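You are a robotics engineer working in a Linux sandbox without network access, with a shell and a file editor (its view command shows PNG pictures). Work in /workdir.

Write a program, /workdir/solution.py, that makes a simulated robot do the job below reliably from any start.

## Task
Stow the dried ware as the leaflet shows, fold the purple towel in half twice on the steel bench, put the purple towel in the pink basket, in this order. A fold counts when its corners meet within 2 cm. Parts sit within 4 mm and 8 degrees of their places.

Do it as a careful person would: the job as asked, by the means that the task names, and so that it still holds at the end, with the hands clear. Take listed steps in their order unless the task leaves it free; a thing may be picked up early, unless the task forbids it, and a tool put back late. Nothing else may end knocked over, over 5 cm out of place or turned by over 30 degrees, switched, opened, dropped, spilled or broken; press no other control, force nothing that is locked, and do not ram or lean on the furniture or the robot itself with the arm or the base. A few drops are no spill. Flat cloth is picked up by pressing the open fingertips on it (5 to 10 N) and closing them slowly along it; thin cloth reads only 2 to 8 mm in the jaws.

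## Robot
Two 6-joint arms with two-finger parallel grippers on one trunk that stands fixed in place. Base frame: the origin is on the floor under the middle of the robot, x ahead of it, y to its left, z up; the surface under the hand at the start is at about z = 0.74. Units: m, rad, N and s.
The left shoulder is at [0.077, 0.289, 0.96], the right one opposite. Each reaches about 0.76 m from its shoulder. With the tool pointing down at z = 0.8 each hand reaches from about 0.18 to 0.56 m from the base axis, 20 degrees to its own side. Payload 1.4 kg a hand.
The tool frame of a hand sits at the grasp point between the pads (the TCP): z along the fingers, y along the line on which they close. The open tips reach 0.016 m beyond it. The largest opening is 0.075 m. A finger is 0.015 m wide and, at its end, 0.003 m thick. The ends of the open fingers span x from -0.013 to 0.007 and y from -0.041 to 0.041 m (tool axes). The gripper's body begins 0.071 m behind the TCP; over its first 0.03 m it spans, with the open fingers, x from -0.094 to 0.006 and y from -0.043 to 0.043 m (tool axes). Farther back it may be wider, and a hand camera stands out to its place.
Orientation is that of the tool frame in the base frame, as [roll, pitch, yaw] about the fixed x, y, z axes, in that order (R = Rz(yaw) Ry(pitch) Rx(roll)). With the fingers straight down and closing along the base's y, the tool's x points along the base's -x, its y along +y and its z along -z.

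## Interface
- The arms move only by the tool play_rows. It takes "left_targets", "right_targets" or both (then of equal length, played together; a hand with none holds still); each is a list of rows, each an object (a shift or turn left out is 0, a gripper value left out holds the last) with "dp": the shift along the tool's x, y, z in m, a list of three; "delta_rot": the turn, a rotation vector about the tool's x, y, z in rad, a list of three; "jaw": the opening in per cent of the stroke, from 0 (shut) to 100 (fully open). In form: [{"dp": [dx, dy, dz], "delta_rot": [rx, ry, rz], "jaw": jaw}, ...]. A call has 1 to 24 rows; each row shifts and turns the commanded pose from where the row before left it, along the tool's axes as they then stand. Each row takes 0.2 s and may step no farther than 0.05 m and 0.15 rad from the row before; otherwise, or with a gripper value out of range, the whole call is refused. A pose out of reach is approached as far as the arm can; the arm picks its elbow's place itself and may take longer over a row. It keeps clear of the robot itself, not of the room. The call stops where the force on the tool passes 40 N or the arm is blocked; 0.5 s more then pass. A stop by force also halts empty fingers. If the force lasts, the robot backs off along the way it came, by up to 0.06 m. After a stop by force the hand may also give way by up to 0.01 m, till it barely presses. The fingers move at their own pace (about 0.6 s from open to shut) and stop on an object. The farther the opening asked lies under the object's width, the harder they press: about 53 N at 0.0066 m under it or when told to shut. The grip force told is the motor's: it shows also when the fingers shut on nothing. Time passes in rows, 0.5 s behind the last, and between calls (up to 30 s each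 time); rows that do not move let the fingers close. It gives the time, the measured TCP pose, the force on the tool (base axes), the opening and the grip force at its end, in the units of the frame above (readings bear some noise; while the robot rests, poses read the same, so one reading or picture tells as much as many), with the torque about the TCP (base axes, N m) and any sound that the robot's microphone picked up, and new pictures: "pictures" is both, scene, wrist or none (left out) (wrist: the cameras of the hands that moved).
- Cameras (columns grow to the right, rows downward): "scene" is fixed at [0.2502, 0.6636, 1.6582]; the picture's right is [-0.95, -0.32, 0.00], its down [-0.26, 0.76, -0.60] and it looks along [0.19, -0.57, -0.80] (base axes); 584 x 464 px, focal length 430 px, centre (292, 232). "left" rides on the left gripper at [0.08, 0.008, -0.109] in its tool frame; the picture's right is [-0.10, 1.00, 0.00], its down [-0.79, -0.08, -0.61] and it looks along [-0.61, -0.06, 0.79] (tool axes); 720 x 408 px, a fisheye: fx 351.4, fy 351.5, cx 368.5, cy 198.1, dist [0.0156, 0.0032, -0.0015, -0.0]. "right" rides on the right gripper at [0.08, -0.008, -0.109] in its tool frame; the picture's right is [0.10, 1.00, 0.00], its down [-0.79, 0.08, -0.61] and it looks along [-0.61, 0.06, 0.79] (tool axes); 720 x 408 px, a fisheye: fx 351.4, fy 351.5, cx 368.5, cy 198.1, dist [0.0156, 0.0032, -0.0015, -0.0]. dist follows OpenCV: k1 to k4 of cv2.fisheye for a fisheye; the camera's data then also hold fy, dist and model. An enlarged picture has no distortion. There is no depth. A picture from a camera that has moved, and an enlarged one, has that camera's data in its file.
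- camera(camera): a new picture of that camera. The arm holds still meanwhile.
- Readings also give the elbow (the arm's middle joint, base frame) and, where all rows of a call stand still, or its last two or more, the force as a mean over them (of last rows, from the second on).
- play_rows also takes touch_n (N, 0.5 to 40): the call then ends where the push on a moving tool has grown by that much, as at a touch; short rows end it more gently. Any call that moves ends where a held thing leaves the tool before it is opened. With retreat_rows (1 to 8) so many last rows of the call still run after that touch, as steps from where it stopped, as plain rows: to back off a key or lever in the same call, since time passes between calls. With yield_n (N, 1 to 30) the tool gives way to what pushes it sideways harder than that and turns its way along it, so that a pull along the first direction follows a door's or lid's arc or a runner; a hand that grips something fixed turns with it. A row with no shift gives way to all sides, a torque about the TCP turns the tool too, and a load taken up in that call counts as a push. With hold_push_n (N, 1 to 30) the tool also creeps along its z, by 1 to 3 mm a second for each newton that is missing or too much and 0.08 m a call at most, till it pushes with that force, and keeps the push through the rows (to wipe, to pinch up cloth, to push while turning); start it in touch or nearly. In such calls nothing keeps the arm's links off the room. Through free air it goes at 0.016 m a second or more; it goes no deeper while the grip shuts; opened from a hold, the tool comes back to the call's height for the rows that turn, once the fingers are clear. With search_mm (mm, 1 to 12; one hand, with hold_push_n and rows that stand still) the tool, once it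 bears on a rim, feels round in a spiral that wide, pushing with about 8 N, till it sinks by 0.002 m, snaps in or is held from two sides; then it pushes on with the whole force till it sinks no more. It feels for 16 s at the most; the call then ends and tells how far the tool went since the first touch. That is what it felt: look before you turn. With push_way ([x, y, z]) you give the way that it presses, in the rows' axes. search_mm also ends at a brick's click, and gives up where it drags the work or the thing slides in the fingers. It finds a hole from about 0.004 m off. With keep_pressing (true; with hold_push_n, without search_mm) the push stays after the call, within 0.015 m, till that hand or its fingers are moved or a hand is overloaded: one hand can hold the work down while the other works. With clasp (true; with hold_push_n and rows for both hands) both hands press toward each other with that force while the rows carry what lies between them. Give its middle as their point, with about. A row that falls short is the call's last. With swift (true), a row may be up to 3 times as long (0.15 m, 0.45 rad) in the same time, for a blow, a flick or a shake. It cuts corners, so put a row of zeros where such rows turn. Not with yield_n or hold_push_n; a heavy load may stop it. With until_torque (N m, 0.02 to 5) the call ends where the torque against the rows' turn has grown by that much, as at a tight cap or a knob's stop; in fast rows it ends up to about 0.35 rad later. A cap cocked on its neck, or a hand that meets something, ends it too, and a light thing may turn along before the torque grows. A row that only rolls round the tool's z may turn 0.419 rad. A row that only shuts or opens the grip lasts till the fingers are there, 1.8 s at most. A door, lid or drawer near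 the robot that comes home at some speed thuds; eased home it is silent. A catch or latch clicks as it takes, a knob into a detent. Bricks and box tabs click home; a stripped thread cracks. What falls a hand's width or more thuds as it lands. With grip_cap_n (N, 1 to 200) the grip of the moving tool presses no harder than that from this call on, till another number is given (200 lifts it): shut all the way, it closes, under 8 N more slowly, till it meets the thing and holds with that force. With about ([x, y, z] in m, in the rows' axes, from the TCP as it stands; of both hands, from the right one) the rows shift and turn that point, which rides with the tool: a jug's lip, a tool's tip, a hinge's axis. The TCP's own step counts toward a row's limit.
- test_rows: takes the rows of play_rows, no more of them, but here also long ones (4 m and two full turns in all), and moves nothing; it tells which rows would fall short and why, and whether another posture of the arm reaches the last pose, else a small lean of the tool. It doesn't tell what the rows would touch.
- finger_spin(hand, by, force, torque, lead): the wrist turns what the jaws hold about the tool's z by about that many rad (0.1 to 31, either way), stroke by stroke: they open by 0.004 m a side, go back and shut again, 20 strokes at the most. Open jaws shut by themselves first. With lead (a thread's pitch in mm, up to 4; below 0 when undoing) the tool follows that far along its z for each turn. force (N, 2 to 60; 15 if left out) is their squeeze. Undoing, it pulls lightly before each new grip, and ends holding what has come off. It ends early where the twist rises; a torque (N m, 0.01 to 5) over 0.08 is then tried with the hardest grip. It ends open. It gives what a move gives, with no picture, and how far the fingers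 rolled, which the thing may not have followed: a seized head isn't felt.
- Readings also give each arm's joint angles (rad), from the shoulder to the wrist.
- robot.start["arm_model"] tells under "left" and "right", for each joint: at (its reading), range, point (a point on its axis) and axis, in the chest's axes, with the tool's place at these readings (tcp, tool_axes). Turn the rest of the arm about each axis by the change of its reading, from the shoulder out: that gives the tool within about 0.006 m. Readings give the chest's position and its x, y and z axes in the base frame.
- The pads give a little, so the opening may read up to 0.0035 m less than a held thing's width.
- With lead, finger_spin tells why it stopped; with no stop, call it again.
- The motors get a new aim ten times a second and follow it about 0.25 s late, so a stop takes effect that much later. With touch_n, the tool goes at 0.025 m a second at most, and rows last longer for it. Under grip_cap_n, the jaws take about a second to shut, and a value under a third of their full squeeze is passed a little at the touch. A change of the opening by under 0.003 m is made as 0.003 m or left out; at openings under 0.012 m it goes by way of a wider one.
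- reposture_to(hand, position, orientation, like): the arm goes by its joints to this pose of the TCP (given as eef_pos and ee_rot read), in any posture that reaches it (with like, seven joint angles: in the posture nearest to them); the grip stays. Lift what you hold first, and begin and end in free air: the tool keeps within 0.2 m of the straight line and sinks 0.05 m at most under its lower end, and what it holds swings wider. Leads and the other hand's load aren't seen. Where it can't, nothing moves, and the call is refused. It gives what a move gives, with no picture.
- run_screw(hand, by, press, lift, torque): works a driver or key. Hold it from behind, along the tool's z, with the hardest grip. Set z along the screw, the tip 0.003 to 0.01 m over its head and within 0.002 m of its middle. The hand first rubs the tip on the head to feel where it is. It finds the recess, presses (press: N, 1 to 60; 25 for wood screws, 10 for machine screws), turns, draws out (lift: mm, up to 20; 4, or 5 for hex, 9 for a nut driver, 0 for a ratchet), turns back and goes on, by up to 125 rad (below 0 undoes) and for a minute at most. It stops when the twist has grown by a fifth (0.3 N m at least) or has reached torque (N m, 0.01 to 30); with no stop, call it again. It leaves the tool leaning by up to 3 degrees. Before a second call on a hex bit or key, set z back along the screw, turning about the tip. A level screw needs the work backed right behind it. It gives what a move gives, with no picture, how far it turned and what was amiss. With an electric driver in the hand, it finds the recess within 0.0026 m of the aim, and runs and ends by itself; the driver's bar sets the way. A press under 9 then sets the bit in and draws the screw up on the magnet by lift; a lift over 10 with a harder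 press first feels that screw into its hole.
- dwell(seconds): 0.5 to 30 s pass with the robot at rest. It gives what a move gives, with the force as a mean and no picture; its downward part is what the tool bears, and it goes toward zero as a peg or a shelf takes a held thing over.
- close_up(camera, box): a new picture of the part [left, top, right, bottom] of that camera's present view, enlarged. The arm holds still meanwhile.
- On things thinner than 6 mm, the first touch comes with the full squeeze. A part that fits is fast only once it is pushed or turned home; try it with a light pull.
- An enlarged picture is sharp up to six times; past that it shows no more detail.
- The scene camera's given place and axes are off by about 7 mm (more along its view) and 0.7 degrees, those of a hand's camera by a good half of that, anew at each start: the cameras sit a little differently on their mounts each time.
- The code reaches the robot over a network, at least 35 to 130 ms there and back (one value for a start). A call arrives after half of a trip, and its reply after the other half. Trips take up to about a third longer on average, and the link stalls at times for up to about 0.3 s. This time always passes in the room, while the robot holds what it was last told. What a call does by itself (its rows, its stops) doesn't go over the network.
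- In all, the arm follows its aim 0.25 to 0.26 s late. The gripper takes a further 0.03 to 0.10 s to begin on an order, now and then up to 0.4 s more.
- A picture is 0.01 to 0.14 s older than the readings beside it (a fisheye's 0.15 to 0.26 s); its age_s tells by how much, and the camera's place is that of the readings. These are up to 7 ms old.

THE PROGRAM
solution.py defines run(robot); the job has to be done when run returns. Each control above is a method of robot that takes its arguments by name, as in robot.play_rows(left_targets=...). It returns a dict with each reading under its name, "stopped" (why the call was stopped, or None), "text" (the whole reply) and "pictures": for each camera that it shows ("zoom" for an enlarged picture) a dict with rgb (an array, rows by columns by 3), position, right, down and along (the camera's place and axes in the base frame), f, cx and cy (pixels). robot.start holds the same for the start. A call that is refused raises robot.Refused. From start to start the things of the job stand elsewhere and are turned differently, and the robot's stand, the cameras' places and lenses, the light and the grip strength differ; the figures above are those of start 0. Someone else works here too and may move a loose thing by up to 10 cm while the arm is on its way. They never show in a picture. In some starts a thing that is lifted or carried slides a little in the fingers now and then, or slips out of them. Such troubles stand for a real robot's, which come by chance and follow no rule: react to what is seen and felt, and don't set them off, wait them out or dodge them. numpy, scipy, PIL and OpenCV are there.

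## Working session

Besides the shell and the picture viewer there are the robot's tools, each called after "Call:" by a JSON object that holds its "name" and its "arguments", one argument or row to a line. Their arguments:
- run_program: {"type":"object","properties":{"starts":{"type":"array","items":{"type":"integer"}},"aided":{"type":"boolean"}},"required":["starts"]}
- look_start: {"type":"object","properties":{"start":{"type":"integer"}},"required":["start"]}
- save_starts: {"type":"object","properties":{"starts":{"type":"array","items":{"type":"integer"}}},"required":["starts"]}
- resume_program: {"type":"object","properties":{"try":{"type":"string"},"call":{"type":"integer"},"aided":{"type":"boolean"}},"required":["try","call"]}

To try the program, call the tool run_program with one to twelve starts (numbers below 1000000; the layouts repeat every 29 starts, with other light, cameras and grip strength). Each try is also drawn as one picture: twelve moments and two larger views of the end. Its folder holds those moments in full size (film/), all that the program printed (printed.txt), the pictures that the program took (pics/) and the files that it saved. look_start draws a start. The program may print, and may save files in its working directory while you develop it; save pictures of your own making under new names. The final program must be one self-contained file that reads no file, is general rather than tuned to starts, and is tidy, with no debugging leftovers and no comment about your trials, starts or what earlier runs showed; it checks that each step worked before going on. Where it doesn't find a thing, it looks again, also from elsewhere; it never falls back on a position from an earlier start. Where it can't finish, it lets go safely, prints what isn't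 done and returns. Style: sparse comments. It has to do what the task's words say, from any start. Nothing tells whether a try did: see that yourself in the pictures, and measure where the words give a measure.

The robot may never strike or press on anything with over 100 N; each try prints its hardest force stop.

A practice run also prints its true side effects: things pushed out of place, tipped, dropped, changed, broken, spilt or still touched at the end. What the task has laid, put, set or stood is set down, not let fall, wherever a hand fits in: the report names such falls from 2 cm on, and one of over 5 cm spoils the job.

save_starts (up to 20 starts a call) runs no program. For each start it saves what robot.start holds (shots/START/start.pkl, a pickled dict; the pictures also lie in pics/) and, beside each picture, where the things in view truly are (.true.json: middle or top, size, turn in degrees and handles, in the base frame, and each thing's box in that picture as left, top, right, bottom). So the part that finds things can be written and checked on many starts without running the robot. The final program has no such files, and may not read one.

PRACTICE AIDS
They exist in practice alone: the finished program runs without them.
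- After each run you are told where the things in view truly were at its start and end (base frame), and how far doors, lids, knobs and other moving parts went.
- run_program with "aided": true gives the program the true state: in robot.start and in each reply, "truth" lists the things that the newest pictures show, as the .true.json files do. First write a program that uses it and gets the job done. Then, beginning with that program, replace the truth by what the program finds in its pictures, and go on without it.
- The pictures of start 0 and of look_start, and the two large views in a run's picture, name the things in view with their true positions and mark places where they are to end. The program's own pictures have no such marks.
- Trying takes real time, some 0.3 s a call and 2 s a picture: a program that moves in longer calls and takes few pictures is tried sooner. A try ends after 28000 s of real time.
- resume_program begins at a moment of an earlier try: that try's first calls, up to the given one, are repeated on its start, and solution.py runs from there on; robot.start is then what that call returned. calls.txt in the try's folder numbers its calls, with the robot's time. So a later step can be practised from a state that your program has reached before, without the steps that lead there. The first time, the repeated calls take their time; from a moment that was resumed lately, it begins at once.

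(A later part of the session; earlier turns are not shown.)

```bash
cd /workdir; cat src/a_core.py src/b_arm.py
```

```text
"""Stows the ware on its stand, folds the towel twice and puts it in the basket."""
from contextlib import suppress
from itertools import product

import cv2
import numpy as np
from scipy import ndimage
from scipy.optimize import least_squares
from scipy.spatial.transform import Rotation

BENCH = 0.74
TIP = 0.016
OPEN = 0.075
BOWLS, LADLES = 6, 3
UP = np.array([0.0, 0.0, 1.0])


class GiveUp(Exception):
    """A step cannot be finished."""


    """An attempt went wrong; it may work after a new look."""


def vec(*a):
    return np.array(a, float)


def at(p, z):
    return vec(p[0], p[1], z)


def unit(v):
    v = np.asarray(v, float)
    return v / (np.linalg.norm(v, axis=-1, keepdims=True) + 1e-12)


def dist(a, b):
    return float(np.hypot(a[0] - b[0], a[1] - b[1]))


def heading(deg):
    return vec(np.cos(np.radians(deg)), np.sin(np.radians(deg)), 0)


def bearing(v):
    return float(np.degrees(np.arctan2(v[1], v[0])))


def wrap(deg):
    return (deg + 180) % 360 - 180


def turn(v):
    return cv2.Rodrigues(np.asarray(v, float).reshape(3, 1))[0]


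def turn_of(R):
    return Rotation.from_matrix(R).as_rotvec()


def about(axis, deg):
    return turn(unit(axis) * np.radians(deg))


def tool(az=0.0, tilt=0.0, roll=0.0):
    """Tool axes: fingers leaning by tilt from straight down toward az, then rolled."""
    return about(UP, az) @ about((0, 1, 0), -tilt) @ about(UP, roll) @ np.diag([-1.0, 1.0, -1.0])


class Chain:
    """An arm's geometry; angles are the six real joints."""

    AXIS_AT = np.array([[0.06, 0, 0], [0.08, 0, 0], [0.08, 0, 0.264],
                        [0.325, 0, 0.324], [0.399, 0, 0.324], [0.434, 0, 0.324]])
    TCP_AT = vec(0.5653, 0, 0.28)
    TCP_AXES = np.array([[0, 0, 1.0], [0, 1, 0], [-1, 0, 0]])
    ZERO = vec(0, 0, np.pi / 2, 0, np.pi / 2, 0)
    MASSES = ((1.3, vec(0.08, 0, 0.13)), (0.9, vec(0.2, 0, 0.315)), (0.45, vec(0.38, 0, 0.35)),
              (0.4, vec(0.42, 0, 0.325)), (0.7, vec(0.49, 0, 0.31)))

    def __init__(self, side, start):
        self.sign = s = 1 if side == "left" else -1
        self.origin = np.round(start["chest position"], 3) + vec(0, 0.3 * s, 0)
        self.axes = np.array([[0, 0, -s], [0, 1, 0], [0, 1, 0], [0, 1, 0], [0, 0, s], [-s, 0, 0]], float)
        self.range = np.delete(np.array(start["arm_model"][side]["range"]), 2, axis=0)

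    def frames(self, q):
        R, t, out = np.eye(3), self.origin, []
        for point, axis, angle in zip(self.AXIS_AT, self.axes, q - self.ZERO):
            r = turn(axis * angle)
            t, R = t + R @ (point - r @ point), R @ r
            out.append((t, R))
        return out

    def pose(self, q):
        t, R = self.frames(q)[-1]
        return t + R @ self.TCP_AT, R @ self.TCP_AXES

    def load(self, q, burden=0.0):
        """Torque of the arm's weight and a mass in its hand at each joint."""
        frames, torque = self.frames(q), np.zeros(6)
        mass, moment = burden, burden * (frames[5][0] + frames[5][1] @ self.TCP_AT)
        for i in range(5, 0, -1):
            (t, R), (m, centre) = frames[i], self.MASSES[i - 1]
            mass, moment = mass + m, moment + m * (t + R @ centre)
            lever, axis = moment - mass * (t + R @ self.AXIS_AT[i]), R @ self.axes[i]
            torque[i] = 9.81 * (axis[1] * lever[0] - axis[0] * lever[1])
        return torque

    def solve(self, p, R):
        """Joint angles for a pose, and how far (rad) the elbow is from straight; below 0: out of reach."""
        w = p - 0.1663 * R[:, 2] - 0.044 * R[:, 0] - self.origin - self.AXIS_AT[0]
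        az = np.arctan2(w[1], w[0])
        out, side = vec(np.cos(az), np.sin(az), 0), vec(-np.sin(az), np.cos(az), 0)
        z = R[:, 2]
        yaw, pitch = np.arcsin(np.clip(z @ side, -1, 1)), np.arctan2(-z[2], z @ out)
        r, h = w @ out - 0.074 * np.cos(pitch) - 0.02, w[2] + 0.074 * np.sin(pitch)
        a, b, d = 0.264, 0.2522, np.hypot(r, h)
        shoulder = np.pi / 2 - np.arctan2(h, r) - np.arccos(np.clip((a * a + d * d - b * b) / (2 * a * d), -1, 1))
        elbow = np.pi + 0.2402 - np.arccos(np.clip((a * a + b * b - d * d) / (2 * a * b), -1, 1))
        x0 = -(out * np.sin(pitch) + UP * np.cos(pitch))
        roll = np.arctan2(R[:, 0] @ np.cross(z, x0), R[:, 0] @ x0)
        q = vec(-self.sign * az, shoulder, elbow, pitch - shoulder - elbow + np.pi / 2,
                np.pi / 2 + self.sign * yaw, -self.sign * roll)
        return q, 12 * (a + b - d)


class Camera:
    """A picture with the place and axes (right, down, along) it was taken from."""

    def __init__(self, data, p=None, R=None):
        self.data, self.rgb = data, data["rgb"]
        self.p = np.array(data["position"], float) if p is None else p
        if R is None:
            u, _, v = np.linalg.svd(np.c_[data["right"], data["down"], data["along"]])
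            R = u @ v
        self.R = R
        self.f = vec(data["f"], data.get("fy", data["f"]))
        self.centre = vec(data["cx"], data["cy"])
        self.dist = data.get("dist")
        self.size = vec(*self.rgb.shape[1::-1])

    def _bend(self, t):
        k, t2 = self.dist, t * t
        return t * (1 + t2 * (k[0] + t2 * (k[1] + t2 * (k[2] + t2 * k[3]))))

    def project(self, points):
        d = (np.asarray(points, float) - self.p) @ self.R
        if self.dist is None:
            return self.centre + self.f * d[..., :2] / np.maximum(d[..., 2:], 1e-4)
        r = np.hypot(d[..., :1], d[..., 1:2]) + 1e-12
        return self.centre + self.f * d[..., :2] / r * self._bend(np.arctan2(r, d[..., 2:]))

    def rays(self, pixels):
        m = (np.asarray(pixels, float) - self.centre) / self.f
        if self.dist is None:
            return unit(np.concatenate([m, np.ones_like(m[..., :1])], -1)) @ self.R.T
        t = r = np.hypot(m[..., :1], m[..., 1:]) + 1e-12
        for _ in range(6):
            t = t + r - self._bend(t)
        return np.concatenate([m / r * np.sin(t), np.cos(t)], -1) @ self.R.T

    def on_level(self, pixels, z):
        d = self.rays(pixels)
        return self.p + d * ((z - self.p[2]) / np.minimum(d[..., 2:], -1e-3))

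    def sees(self, pixels, margin=3):
        return np.all((pixels > margin) & (pixels < self.size - margin), axis=-1)


def sample(image, pixels):
    flat = np.asarray(pixels, np.float32).reshape(-1, 2)
    grid = np.r_[flat, np.zeros((-len(flat) % 512 or 512, 2), np.float32)].reshape(-1, 512, 2) - 0.5
    out = cv2.remap(image, grid[..., 0], grid[..., 1], cv2.INTER_LINEAR, borderMode=cv2.BORDER_REPLICATE)
    return out.reshape((-1,) + image.shape[2:])[:len(flat)].reshape(np.shape(pixels)[:-1] + image.shape[2:])


class Arm:
    """One arm. All poses given to it and read from it are true ones, by its calibration."""

    # Joint offsets, shift and lean of the foot, shift and turn of the camera on its mount, sag per N m.
    MEAN = np.radians(np.r_[0, -0.4, np.zeros(8), -0.7, np.zeros(6), 0.075, 0.14, 0.45])
    SPREAD = np.r_[[0.01, 0.017, 0.017, 0.05, 0.04, 0.06], [0.015] * 3, [0.005] * 2, [0.004] * 3, [0.005] * 3,
                   np.radians([0.03, 0.06, 0.2])]

    def __init__(self, robot, side):
        self.robot, self.side = robot, side
        self.chain = Chain(side, robot.start)
        self.sign = self.chain.sign
        self.foot = self.chain.origin + Chain.AXIS_AT[0]
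        self.x, self.mean, self.spread = self.MEAN.copy(), self.MEAN, self.SPREAD
        self.slack = np.zeros(6)
        self.burden = 0.0
        self.reply = robot.start
        self.aim = self.read_pose()
        cam = Camera(robot.start["pictures"][side])
        self.mount = self.aim[1].T @ (cam.p - self.aim[0]), self.aim[1].T @ cam.R

    def read_pose(self):
        return (np.array(self.reply[self.side + "_eef_pos"], float),
                Rotation.from_euler("xyz", self.reply[self.side + "_ee_rot"]).as_matrix())

    @property
    def q(self):
        return np.delete(np.array(self.reply[self.side + "_joint angles"], float), 2)

    @property
    def gap(self):
        return self.reply[self.side + "_finger_gap"]

    @property
    def force(self):
        return np.array(self.reply[self.side + "_force"], float)

    @property
    def pose(self):
        return self.true_pose(self.q)

    @property
    def p(self):
        return self.pose[0]

    @property
    def R(self):
        return self.pose[1]

    def bent(self, load, slack):
        return self.x[:6] + np.r_[0, self.x[17:20], 0, 0] * load + slack

    def lean(self):
        return turn(np.r_[self.x[9:11], 0])

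    def placed(self, p, R):
        """From the chain's frame to the room."""
        lean = self.lean()
        return self.foot + self.x[6:9] + (p - self.foot) @ lean.T, lean @ R

    def true_pose(self, q):
        return self.placed(*self.chain.pose(q + self.bent(self.chain.load(q, self.burden), self.slack)))

    def camera_in_hand(self):
        return self.mount[0] + self.x[11:14], turn(self.x[14:17]) @ self.mount[1]

    def solve(self, p, R):
        """Motor angles for a true pose, and the room (rad) left to the limits."""
        lean = self.lean()
        q, stretch = self.chain.solve(self.foot + (p - self.foot - self.x[6:9]) @ lean, lean.T @ R)
        q = q - self.bent(self.chain.load(q, self.burden), self.slack)
        return q, min((q - self.chain.range[:, 0]).min(), (self.chain.range[:, 1] - q).min(), stretch)

    def spare(self, p, R):
        return self.solve(p, R)[1]

    def goal(self):
        """The true pose that the present command stands for."""
        return self.true_pose(self.chain.solve(*self.aim)[0])

    def azimuth(self, p):
        return bearing(np.asarray(p, float)[:2] - self.foot[:2])

    def leaned(self, p, R, spare=0.03):
        """The pose, leaned outward no more than its reach needs."""
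        axis = np.cross(heading(self.azimuth(p)), UP)
        for lean in range(0, 50, 2):
            if self.spare(p, about(axis, lean) @ R) > spare:
                return p, about(axis, lean) @ R
        raise Again(f"the {self.side} hand cannot reach {np.round(p, 3)}")

    def midway(self, a, b):
        """The pose halfway between two, turned the way round that the wrist can go."""
        return (a[0] + b[0]) / 2, self.true_pose((self.solve(*a)[0] + self.solve(*b)[0]) / 2)[1]

    def row_to(self, aim, jaw=None):
        (p0, R0), (p1, R1) = self.aim, aim
        self.aim = aim
        row = {"dp": (R0.T @ (p1 - p0)).tolist(), "delta_rot": turn_of(R0.T @ R1).tolist()}
        if jaw is not None:
            row["jaw"] = float(np.clip(jaw / 0.075 * 100, 0, 100))
        return row


def steps_between(a, b, step, angle):
    return max(1, int(np.ceil(max(np.linalg.norm(b[0] - a[0]) / step,
                                  np.linalg.norm(turn_of(a[1].T @ b[1])) / angle) - 1e-6)))


def blend(a, b, t):
    return a[0] + (b[0] - a[0]) * t, a[1] @ turn(turn_of(a[1].T @ b[1]) * t)


class Robot:
    """Both arms; plays paths of true poses."""

    def __init__(self, robot):
        self.robot = robot
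        self.left, self.right = self.arms = Arm(robot, "left"), Arm(robot, "right")
        self.reply = robot.start

    def take(self, reply):
        self.reply = self.left.reply = self.right.reply = reply
        return reply

    def play(self, rows, **options):
        """rows: {arm: list}. Tells whether it ended at a touch that was asked for; other stops raise Again."""
        count = len(next(iter(rows.values())))
        size = int(np.ceil(count / np.ceil(count / 24)))
        for i in range(0, count, size):
            reply = self.take(self.robot.play_rows(
                **{arm.side + "_targets": r[i:i + size] for arm, r in rows.items()}, **options))
            stopped = reply["stopped"] or ("out of reach" if "hand out of reach" in reply["text"] else None)
            if stopped:
                for arm in rows:
                    arm.aim = arm.read_pose()
                if "as much as was asked" in stopped:
                    return True
                raise Again(stopped)
        for arm in rows:
            if "hold_push_n" in options or np.linalg.norm(arm.read_pose()[0] - arm.aim[0]) > 0.02:
                arm.aim = arm.read_pose()
        return False

    def aims(self, paths, step, angle):
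        """Commands along paths {arm: [(p, R), ...]} of equal length; R None keeps the axes."""
        now, aims = {arm: arm.goal() for arm in paths}, []
        for legs in zip(*paths.values()):
            to = {arm: (np.asarray(p, float), now[arm][1] if R is None else R) for arm, (p, R) in zip(paths, legs)}
            stages = [to]
            if any(np.linalg.norm(turn_of(now[arm][1].T @ to[arm][1])) > 1.6 for arm in paths):
                stages = [{arm: arm.midway(now[arm], to[arm]) for arm in paths}, to]
            for to in stages:
                n = max(steps_between(now[arm], to[arm], step, angle) for arm in paths)
                aims += [{arm: arm.chain.pose(arm.solve(*arm.leaned(*blend(now[arm], to[arm], (i + 1) / n)))[0])
                          for arm in paths} for i in range(n)]
                now = to
        return aims

    def can(self, paths):
        """Whether the arms can follow these paths without meeting the trunk or each other."""
        kept = {arm: arm.aim for arm in paths}
        try:
            aims = self.aims(paths, 0.035, 0.12)
            aims = aims[::-1][::int(np.ceil(len(aims) / 24))][::-1]
            rows = {arm.side + "_targets": [arm.row_to(aim[arm]) for aim in aims] for arm in paths}
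            return "fall short" not in self.robot.test_rows(**rows)["text"]
        except (Again, self.robot.Refused):
            return False
        finally:
            for arm in paths:
                arm.aim = kept[arm]

    def move(self, paths, step=0.035, angle=0.12, jaw=None, rest=0, **options):
        rows = {arm: [] for arm in paths}
        for aims in self.aims(paths, step, angle):
            n = max(steps_between(arm.aim, aim, 0.049, 0.147) for arm, aim in aims.items())
            for arm, aim in aims.items():
                rows[arm] += [arm.row_to(blend(arm.aim, aim, 1 / (n - i)), jaw) for i in range(n)]
        for arm in paths:
            rows[arm] += [{}] * rest
        return self.play(rows, **options)

    def go(self, arm, p, R=None, **options):
        return self.move({arm: [(p, R)]}, **options)

    def shift(self, arm, by, **options):
        return self.go(arm, arm.goal()[0] + by, **options)

    def trim(self, arm, p, R, within=0.001, tries=3):
        """Corrects the command till the soft joints have brought the hand to a pose."""
        for _ in range(tries):
            (at_p, at_R), (aim_p, aim_R) = arm.pose, arm.goal()
            if np.linalg.norm(p - at_p) < within and np.linalg.norm(turn_of(R @ at_R.T)) < 0.02:
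                break
            self.go(arm, aim_p + p - at_p, R @ at_R.T @ aim_R, step=0.01, rest=1)

    def grip(self, arms, gap, rows=1, **options):
        """Brings the jaws to a gap, in so many even rows."""
        return self.play({arm: [{"jaw": float(np.clip(g / 0.075 * 100, 0, 100))}
                                for g in np.linspace(arm.gap, gap, rows + 1)[1:]] for arm in arms}, **options)

    def dwell(self, seconds=0.5):
        return self.take(self.robot.dwell(seconds=seconds))
```

```bash
cd /workdir; cat src/c_sight.py
```

```text
# How red, green and blue change from the inside of an edge to its outside.
ANY, BRIGHTER, DARKER = vec(0, 0, 0), vec(0.33, 0.33, 0.33), vec(-0.33, -0.33, -0.33)
INTO_BLUE, OUT_OF_BLUE = vec(-1.3, 0, 0.8), vec(1.3, 0, -0.8)


def wire(points, sense=ANY, tube=0.0):
    """Outline rows (point, tangent, sense, tube radius) along a chain of points, the inside to its left."""
    a, b = np.asarray(points[:-1], float), np.asarray(points[1:], float)
    return np.c_[(a + b) / 2, unit(b - a), np.tile(np.r_[sense, tube], (len(a), 1))]


def line(a, b, sense=ANY, tube=0.0, step=0.012):
    return wire(np.linspace(a, b, max(1, round(np.linalg.norm(np.subtract(b, a)) / step)) + 1), sense, tube)


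def rod(a, b, tube, step=0.012):
    return np.r_[line(a, b, ANY, tube, step), line(b, a, ANY, tube, step)]


def circle(radius, z, sense=ANY, tube=0.0, count=48):
    a = np.linspace(0, 2 * np.pi, count + 1)
    r = radius / np.cos(np.pi / count)
    return wire(np.c_[r * np.cos(a), r * np.sin(a), np.full(len(a), z)], sense, tube)


def oblong(length, width, z, corner, sense=ANY, tube=0.0, step=0.015):
    x, y = length / 2, width / 2
    ends = [((x, corner - y), (x, y - corner)), ((x - corner, y), (corner - x, y)),
            ((-x, y - corner), (-x, corner - y)), ((corner - x, -y), (x - corner, -y))]
    return np.concatenate([line(at(a, z), at(b, z), sense, tube, step) for a, b in ends])


def finger_outline(gap):
    rows = []
    for s in (1, -1):
        points = (FINGER + vec(0, gap / 2, 0)) * (1, s, 1)
        rows += [line(a, b, BRIGHTER, step=0.003) for a, b in zip(points[::s][:-1], points[::s][1:])]
    return np.concatenate(rows)


FINGER = np.array([[77, 168, -400], [73, 114, -260], [64, 66, -120], [64, 41, 20], [52, 25, 160], [52, 0, 160],
                   [-51, 0, 160], [-153, 0, 60], [-388, 0, -300]]) * 1e-4
FINGER_HULL = np.r_[FINGER, np.array([[8, 21, -52], [8, 24, -68], [8, 0, -72], [-60, 0, -68], [-30, 22, -68]]) * 1e-3]
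PALM_HULL = np.array([[x, y, z] for x in (0.006, -0.1) for y in (-0.052, 0.052) for z in (-0.068, -0.13)])


class Kind:
    """A sort of thing: its outline about the middle of its foot, the finer one that shows from close by,
    and the discs (radius, height) by which it hides others."""

    def __init__(self, name, outline, foot=BENCH, discs=(), detail=None, size=(0, 0)):
        self.name, self.outline, self.foot, self.discs = name, outline, foot, discs
        self.detail = outline if detail is None else detail
        self.radius, self.height = discs[0] if discs else size


def basin(name, radius, height, floor):
    """A steel basin shows both sides of its rim's bead, its flange's inner edge and rings on its floor."""
    flange = circle(radius - 0.0098, height - 0.002)
    outline = np.r_[circle(radius, height, BRIGHTER, -0.0012), circle(radius, height, DARKER, 0.0012, 24),
                    flange[::2], circle(floor, 0.0014, DARKER)]
    detail = np.r_[circle(radius, height, ANY, -0.0012), circle(radius, height, ANY, 0.0012), flange, circle(floor, 0.0014),
                   circle(1.113 * floor, 0.0052)[::2], circle(0.44 * floor, 0.0014)[::2], circle(0.531 * floor, 0.0014)[::2]]
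    return Kind(name, outline, TRAY_FLOOR, ((radius + 0.001, height + 0.001), (0.75 * radius, height / 2), (floor, 0)), detail)


def moved(rows, p, R):
    return np.c_[p + rows[:, :3] @ R.T, rows[:, 3:6] @ R.T, rows[:, 6:]]


def cup_outline(count):
    return moved(circle(CUP_RADIUS, 0, count=count), CUP_AT, CUP_AXES)


def ladle_outline(step):
    corners = np.r_[HANDLE * (1, -1, 1), HANDLE[::-1]]
    a = np.linspace(0, 2 * np.pi, round(0.08 / step) + 1)
    handle = [line(p, q, step=step) for p, q in zip(corners[:-1], corners[1:])]
    handle.append(wire(np.c_[0.008 * np.cos(a), 0.0046 * np.sin(a), 0 * a]))
    return np.r_[moved(np.concatenate(handle), HOLE, HANDLE_AXES), cup_outline(round(0.3 / step))]


TRAY_FLOOR = BENCH + 0.004
BOWL = Kind("bowl", circle(0.0582, 0.0525, INTO_BLUE), TRAY_FLOOR, ((0.061, 0.053), (0.053, 0.03), (0.036, 0.008)),
            circle(0.059, 0.0525, INTO_BLUE, -0.001, 96))
SMALL_BASIN = basin("small basin", 0.0777, 0.0493, 0.0439)
LARGE_BASIN = basin("large basin", 0.0916, 0.0546, 0.0513)
RING = Kind("ring", np.r_[circle(0.0572, 0.0075, DARKER), circle(0.0615, 0.0085, BRIGHTER)])
# The stand's axes have their origin in the ring.
POSTS = [(vec(0.075, y, 0.01), vec(0.075, y, 0.26)) for y in (-0.102, -0.337)]
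RAIL = vec(0.075, -0.116, 0.275), vec(0.075, -0.323, 0.275)
PEGS = [(vec(0.075, y, 0.275), vec(0.019, y, 0.281)) for y in (-0.137, -0.217, -0.297)]
STAND = Kind("stand", np.concatenate([RING.outline, *[rod(a, b, 0.005, 0.018) for a, b in (*POSTS, RAIL)],
                                      *[rod(0.8 * a + 0.2 * b, b, 0.002, 0.007) for a, b in PEGS],
                                      line((-0.0988, 0.09, 0.003), (-0.0988, -0.34, 0.003), BRIGHTER, step=0.015)]))
# A ladle's axes are those in which it lies, with the origin under its cup and x toward its hole.
CUP_AT, CUP_AXES, CUP_RADIUS = vec(0, 0, 0.0232), about((0, 1, 0), 20.5), 0.0361
HOLE, HANDLE_AXES = vec(0.2063, 0, 0.003), about((0, 1, 0), 2.7)
HANDLE = np.array([[-168, 80, 0], [-158, 50, 0], [-95, 51, 0], [-70, 65, 0], [-45, 86, 0], [-25, 99, 0], [-8, 104, 0],
                   [8, 101, 0], [12.3, 75, 0], [14.1, 25, 0]]) * (1e-3, 1e-4, 0)
CUP = Kind("cup", cup_outline(32))
LADLE = Kind("ladle", ladle_outline(0.012), TRAY_FLOOR, detail=ladle_outline(0.004), size=(0.037, 0.036))
TRAY = Kind("tray", oblong(0.33, 0.31, 0.006, 0.02, OUT_OF_BLUE, 0.005))
ON_BENCH, ROUND = vec(0.1, 0.1, 0.0005, 1e-5, 1e-5, 0.3), vec(0.1, 0.1, 0.0005, 1e-5, 1e-5, 1e-5)
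LOOSE = vec(0.1, 0.1, 0.02, 0.06, 0.06, 1e-5)


class Thing:
    """Something seen; x is its shift and turn, in a frame (pivot, axes), from where it was first taken to be."""

    def __init__(self, kind, p, R=None, spread=ROUND, frame=None):
        self.kind, self.outline, self.landmark = kind, kind.outline, True
        self.base = np.asarray(p, float), np.eye(3) if R is None else R
        self.origin, self.axes = frame or (self.base[0], np.eye(3))
        self.x, self.mean, self.spread = np.zeros(6), np.zeros(6), spread

    @property
    def pivot(self):
        return self.origin + self.axes @ self.x[:3]

    @property
    def p(self):
        return self.pivot + turn(self.axes @ self.x[3:]) @ (self.base[0] - self.origin)

    @property
    def R(self):
        return turn(self.axes @ self.x[3:]) @ self.base[1]

    @property
    def tilt(self):
        return np.degrees(np.arccos(min(self.R[2, 2], 1)))

    @property
    def twists(self):
        return twists(self.pivot, self.axes)

    def point(self, *local):
        return self.p + self.R @ vec(*local)


def purple(rgb):
    r, g, b = np.moveaxis(cv2.GaussianBlur(rgb, (0, 0), 1).astype(np.float32) + 4, -1, 0)
    return cv2.morphologyEx(((r > 1.2 * g) & (b > 1.5 * g) & (b > 1.1 * r)).astype(np.uint8), cv2.MORPH_OPEN, np.ones((3, 3))) > 0


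def grid(*ranges):
    """All mixes of up to six ranges (half width, step) as rows of shift and turn."""
    axes = [np.arange(-round(r[0] / r[1]), round(r[0] / r[1]) + 1) * r[1] if r else [0.0] for r in ranges]
    return np.stack(np.meshgrid(*axes, *[[0.0]] * (6 - len(axes)), indexing="ij"), -1).reshape(-1, 6)


def twists(p, R=np.eye(3)):
    """Velocity at the origin and spin for shifts along, and turns about, the axes R at p."""
    return np.block([[R, np.cross(p, R.T).T], [np.zeros((3, 3)), R]])


class View(Camera):
    """A hand's picture; x is the slack in the arm's joints when it was taken."""

    SLACK = np.radians([0.12, 0.1, 0.12, 0.2, 0.15, 0.15])

    def __init__(self, data, arm):
        super().__init__(data)
        self.arm, self.q, self.gap = arm, arm.q, arm.gap
        self.load = arm.chain.load(self.q, arm.burden)
        self.x, self.mean, self.spread = np.zeros(6), np.zeros(6), self.SLACK
        self.zoom = self.f[0] / 351
        self.grain = max(1.0, self.zoom / 2)
        self.image = cv2.GaussianBlur(self.rgb.astype(np.float32), (0, 0), 0.7 * self.grain)
        self.marks, self.maps = {}, {}
        self.update()
        self.mask()

    def update(self):
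        arm = self.arm
        frames = arm.chain.frames(self.q + arm.bent(self.load, self.x))
        t, R = frames[-1]
        self.hand = p, R = arm.placed(t + R @ Chain.TCP_AT, R @ Chain.TCP_AXES)
        mp, mR = arm.camera_in_hand()
        self.p, self.R = p + R @ mp, R @ mR
        points, axes = arm.placed(np.array([t + r @ c for (t, r), c in zip(frames, Chain.AXIS_AT)]),
                                  np.array([r @ a for (_, r), a in zip(frames, arm.chain.axes)]).T)
        joints = np.r_[np.cross(points, axes.T).T, axes]
        self.twists = np.c_[joints, twists(arm.foot + arm.x[6:9])[:, :5], twists(self.p, R),
                            joints[:, 1:4] * self.load[1:4], joints]

    def mask(self, margin=4):
        """Works out which pixels the gripper leaves clear."""
        clear = np.ones(self.rgb.shape[:2], np.uint8)
        for hull in [(FINGER_HULL + vec(0, self.gap / 2, 0)) * (1, s, 1) for s in (1, -1)] + [PALM_HULL]:
            points = np.concatenate([(hull[:, None] * t + hull * (1 - t)).reshape(-1, 3) for t in (0.25, 0.5, 1)])
            pixels = self.project(self.hand[0] + points @ self.hand[1].T).clip(-5000, 5000)
            cv2.fillConvexPoly(clear, cv2.convexHull(pixels.astype(np.int32)), 0)
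        if self.dist is not None:
            rows, columns = np.indices(clear.shape)
            clear[np.hypot(columns - self.centre[0], rows - self.centre[1]) > 385] = 0
        self.room = cv2.distanceTransform(np.pad(clear, 1), cv2.DIST_L2, 3)[1:-1, 1:-1] / self.zoom - margin

    def shed(self):
        """Frees the picture; the traced edges stay."""
        self.data = self.rgb = self.image = self.room = self.maps = None

    def frame_of(self, thing):
        return self.hand if thing.kind is FINGERS else (thing.p, thing.R)

    def edges(self, thing, rows):
        """Where outline rows lie in the room, as this camera sees them."""
        p, R = self.frame_of(thing)
        P, T = p + rows[:, :3] @ R.T, rows[:, 3:6] @ R.T
        return P + rows[:, 9:] * unit(np.cross(P - self.p, T)), T

    def hidden(self, P, things):
        out = np.zeros(len(P), bool)
        for thing in things:
            eye, local = (self.p - thing.p) @ thing.R, (P - thing.p) @ thing.R
            for radius, z in thing.kind.discs:
                t = (z - eye[2]) / np.minimum(local[:, 2] - eye[2], -1e-6)
                out |= (t > 0) & (t < 1) & (np.linalg.norm((eye + t[:, None] * (local - eye))[:, :2], axis=1) < radius + 0.003)
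        return out

    def edge_map(self, sense, tolerance):
        """At half size and for 16 directions: how clear an edge of this sense lies within tolerance."""
        key = (*sense, tolerance)
        if key not in self.maps:
            small = cv2.GaussianBlur(cv2.resize(self.image, None, fx=0.5, fy=0.5, interpolation=cv2.INTER_AREA),
                                     (0, 0), 0.5 * self.grain)
            level = cv2.blur(small, (5, 5)) + 15
            slope = (cv2.Sobel(small, -1, 1, 0) + 1j * cv2.Sobel(small, -1, 0, 1)) / (8 * level)
            g = slope @ sense.astype(np.float32) if sense.any() else np.sqrt((slope ** 2).mean(-1))
            strength = np.abs(g) ** 2 / (np.abs(g) ** 2 + 0.035 ** 2)
            size = 1 + 2 * round(tolerance * self.zoom / 2)
            disc = cv2.getStructuringElement(cv2.MORPH_ELLIPSE, (size, size))
            layers = []
            for a in np.arange(16) * np.pi / 8:
                c = np.cos(np.angle(g) - a)
                layers.append(cv2.dilate((255 * strength * (c.clip(0) if sense.any() else c) ** 12).astype(np.uint8), disc))
            self.maps[key] = np.array(layers)
        return self.maps[key]

    def tried(self, thing, rows, trials):
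        """Pixels and directions of outline rows for each trial (shift, turn) of a thing."""
        P, T = self.edges(thing, rows)
        R = Rotation.from_rotvec(trials[:, 3:] @ thing.axes.T).as_matrix().transpose(0, 2, 1)
        moved = thing.pivot + trials[:, None, :3] @ thing.axes.T + (P - thing.pivot) @ R
        u = self.project(moved)
        return u, unit(self.project(moved + 1e-4 * T @ R) - u)

    def sharpness(self, thing, rows, trials):
        """For each trial: how steeply the picture changes across the outline, from 0 to 1."""
        if "slopes" not in self.maps:
            level = np.log(self.image + 15) * self.grain / 8
            self.maps["slopes"] = cv2.Sobel(level, -1, 1, 0), cv2.Sobel(level, -1, 0, 1)
        u, t = self.tried(thing, rows, trials)
        g = sample(self.maps["slopes"][1], u) * t[..., :1] - sample(self.maps["slopes"][0], u) * t[..., 1:]
        m = np.where(rows[:, 6:9].any(1), (g * rows[:, 6:9]).sum(-1).clip(0), np.sqrt((g ** 2).mean(-1)))
        return (m / (m + 0.04)).mean(1)

    def polish(self, thing, others=(), first=1500):
        """Searches a thing's spread for the sharpest fit of its fine outline; gives how far that fit stands out."""
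        chance, spread = np.random.default_rng(0), thing.spread
        for count in (first, *[250] * 9):
            rows = self.visible(thing, others, thing.kind.detail)
            if len(rows) < 0.17 * len(thing.kind.detail):
                return 0.0
            trials = np.r_[np.zeros((1, 6)), chance.normal(size=(count, 6)) * spread]
            score = np.concatenate([self.sharpness(thing, rows, part) for part in np.array_split(trials, count // 800 + 1)])
            best = (300 * score - (((thing.x + trials - thing.mean) / thing.spread) ** 2).sum(1) / 2).argmax()
            thing.x = thing.x + trials[best]
            spread = spread * (0.4 if count == first else 0.7)
        around = chance.normal(size=(100, 6)) * (0.008, 0.008, 0.008, 0, 0, 0)
        return score[best] - np.median(self.sharpness(thing, rows, around))

    def votes(self, thing, trials, tolerance=3, most=48, least=0.4):
        """For each trial (shift, turn) of a thing: the share of its outline that lies on edges."""
        rows = thing.outline[::int(np.ceil(len(thing.outline) / most))]
        out = []
        for part in np.array_split(trials, len(trials) // 2000 + 1):
            u, t = self.tried(thing, rows, part)
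            way = np.round(np.arctan2(t[..., 0], -t[..., 1]) * 8 / np.pi).astype(int) % 16
            x, y = np.moveaxis(u.clip(0, self.size - 1).astype(int), -1, 0)
            seen = self.sees(u) & ((self.room[y, x] > 0) | (thing.kind is FINGERS))
            score = np.zeros(seen.shape)
            for sense in np.unique(rows[:, 6:9], axis=0):
                k = (rows[:, 6:9] == sense).all(1)
                score[:, k] = self.edge_map(sense, tolerance)[way[:, k], y[:, k] // 2, x[:, k] // 2] / 255
            out.append((score * seen).sum(1) / np.maximum(seen.sum(1) + 0.08 * len(rows), least * len(rows)))
        return np.concatenate(out)

    def visible(self, thing, others=(), rows=None):
        """The rows of a thing's outline that this picture can show."""
        rows = thing.outline if rows is None else rows
        P, _ = self.edges(thing, rows)
        u = self.project(P)
        seen = self.sees(u, 4)
        if thing.kind is not FINGERS:
            seen &= (sample(self.room, u) > 0) & ~self.hidden(P, [o for o in others if o is not thing])
            for radius, z in thing.kind.discs[:1]:
                eye, local = (self.p - thing.p) @ thing.R, rows[:, :3]
                cross = eye + (z - eye[2]) / np.minimum(local[:, 2:] - eye[2], -1e-6) * (local - eye)
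                seen &= (local[:, 2] > z - 0.01) | (np.linalg.norm(cross[:, :2], axis=1) < radius - 0.012)
        return rows[seen]

    def profiles(self, thing, reach, others=()):
        """Edge strength across each visible outline point, at half-pixel steps out to reach."""
        rows = self.visible(thing, others)
        P, T = self.edges(thing, rows)
        u = self.project(P)
        t = unit(self.project(P + 1e-4 * T) - u)
        n = t[:, ::-1] * (-1, 1)
        half = int(np.ceil(2 * reach * self.zoom / self.grain)) + 2
        steps = np.arange(-half, half + 1) * 0.5 * self.grain
        along = vec(-2, -1, 0, 1, 2)[:, None] * self.grain
        shades = sample(self.image, u[:, None, None] + steps[:, None, None] * n[:, None, None]
                        + along * t[:, None, None]).mean(2)
        slope = (shades[:, 2:] - shades[:, :-2]) / (ndimage.uniform_filter1d(shades, 17, axis=1)[:, 1:-1] + 15)
        sense = rows[:, None, 6:9]
        score = np.where(sense.any(-1), (slope * sense).sum(-1), np.sqrt((slope ** 2).mean(-1)))
        return rows, u, n, steps[1:-1], score

    def trace(self, thing, reach, others=()):
        """The edges found near a thing's outline, and how many were looked for."""
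        rows, u, n, steps, score = self.profiles(thing, reach, others)
        a, b, c = score[:, :-2], score[:, 1:-1], score[:, 2:]
        worth = np.where((b >= a) & (b > c) & (b > 0.018), b / (np.abs(b) + 0.15), 0)
        worth = worth * np.exp(-(steps[1:-1] / (reach * self.zoom)) ** 2)
        i, k = np.arange(len(u)), worth.argmax(1)
        a, b, c, found = a[i, k], b[i, k], c[i, k], worth[i, k] > 0
        offset = steps[k + 1] + 0.25 * self.grain * (a - c) / np.minimum(a - 2 * b + c, -1e-9)
        return (rows[found], (u + offset[:, None] * n)[found], n[found]), len(rows)

    def misfit(self, thing, marks):
        """Misfit of traced edges (fisheye pixels) and its change with the thing's motion."""
        rows, u, n = marks
        P, _ = self.edges(thing, rows)
        seen = self.project(P + np.r_[np.zeros((1, 3)), 1e-5 * np.eye(3)][:, None])
        across = ((seen - u) * n).sum(-1) / self.zoom
        g = (across[1:] - across[0]).T / 1e-5
        return across[0], np.c_[g, np.cross(P, g)]

    def normal_equations(self, thing, marks, scale):
        r, W = self.misfit(thing, marks)
        w = 1 / (1 + (r / scale) ** 2) ** 2 / (0.25 * max(scale, 1) ** 2) / (1 + len(r) / 12)
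        return W.T @ (W * w[:, None]), W.T @ (r * w)

    def fit(self, thing, reaches=(8, 4, 2, 2), others=()):
        """Fits one thing to this picture; gives the share of its visible outline that agrees, and that size."""
        for reach in reaches:
            marks, count = self.trace(thing, reach, others)
            for _ in range(2):
                A, b = self.normal_equations(thing, marks, 0.6 * reach)
                T = thing.twists * thing.spread
                thing.x -= thing.spread * np.linalg.solve(T.T @ A @ T + np.eye(6),
                                                          T.T @ b + (thing.x - thing.mean) / thing.spread)
        return self.agreement(thing, others)

    def agreement(self, thing, others=()):
        marks, count = self.trace(thing, 2, others)
        return (np.abs(self.misfit(thing, marks)[0]) < 1).sum() / max(count, 1), count / len(thing.outline)

    def spot(self, kind, around, span, spread, others=(), step=0.006, heights=None, turns=None, R=None, most=8):
        """Things of a kind within span of a place, each fitted to this picture: (agreement, thing), best first."""
        probe = Thing(kind, around, R)
        trials = grid((span, step), (span, step), heights, None, None, turns)
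        places = probe.p + trials[:, :3]
        trials = trials[(np.linalg.norm(places - self.p, axis=1) < 0.75) & self.sees(self.project(places), -80 * self.zoom)]
        if not len(trials):
            return []
        score, found = self.votes(probe, trials, 4, 32), []
        for _ in range(most):
            if score.max() < 0.3:
                break
            best = trials[score.argmax()]
            thing = Thing(kind, around, R, spread)
            thing.x, thing.mean = best.copy(), best * (1, 1, 0, 0, 0, 1)
            share, seen = self.fit(thing, others=others)
            share *= min(1, seen / 0.55)
            score[np.linalg.norm(trials[:, :2] - best[:2], axis=1) < (0.06 if share > 0.85 else 0.02)] = 0
            found.append((share, thing))
        found.sort(key=lambda f: -f[0])
        return [f for i, f in enumerate(found) if all(dist(f[1].p, g[1].p) > 0.03 for g in found[:i])]

    def align(self, things, others, doubt):
        """Turns the camera, by up to doubt (rad), till known things lie on their edges."""
        parts = []
        for thing in things:
            rows = self.visible(thing, others)
            P, T = self.edges(thing, rows)
            parts.append(np.c_[P - self.p, T, rows[:, 6:9], np.zeros(len(P))])
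        rows = np.concatenate(parts + [np.zeros((0, 10))])
        if len(rows) < 20:
            return
        whole = Thing(Kind("all", rows), self.p, spread=np.r_[[0.2 * doubt] * 3, [doubt] * 3])
        trials = grid(None, None, None, *[(doubt, 0.012)] * 3)
        score = self.votes(whole, trials, 4, 120, 0.8) * (1 - 0.05 * (trials ** 2).sum(1) / doubt ** 2)
        whole.x = trials[score.argmax()].copy()
        self.fit(whole, (8, 5, 3, 2) if doubt > 0.03 else (5, 3, 2))
        self.p, self.R = self.p - whole.R.T @ whole.x[:3], whole.R.T @ self.R


FINGERS = Kind("fingers", None)


def adjust(views, scales=(1.0, 1.0)):
    """Fits the arms' calibrations and the things' places to all traced edges at once."""
    blocks = list(dict.fromkeys([b for view in views for b in (view.arm, view, *view.marks)]))
    ends = np.cumsum([len(b.x) for b in blocks])
    index = {b: np.arange(end - len(b.x), end) for b, end in zip(blocks, ends)}
    for scale in scales:
        H = np.eye(ends[-1])
        g = np.concatenate([(b.x - b.mean) / b.spread for b in blocks])
        for view in views:
            view.update()
            for thing, marks in view.marks.items():
                A, b = view.normal_equations(thing, marks, scale)
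                T = np.c_[-view.twists, thing.twists] * np.r_[view.arm.spread, view.spread, thing.spread]
                if thing.kind is FINGERS:
                    T[:, :11] = T[:, 17:] = 0
                i = np.r_[index[view.arm], index[view], index[thing]]
                H[np.ix_(i, i)] += T.T @ A @ T
                g[i] += T.T @ b
        step = np.linalg.solve(H, g)
        for b in blocks:
            b.x = b.x - b.spread * step[index[b]]
    for view in views:
        view.update()
```

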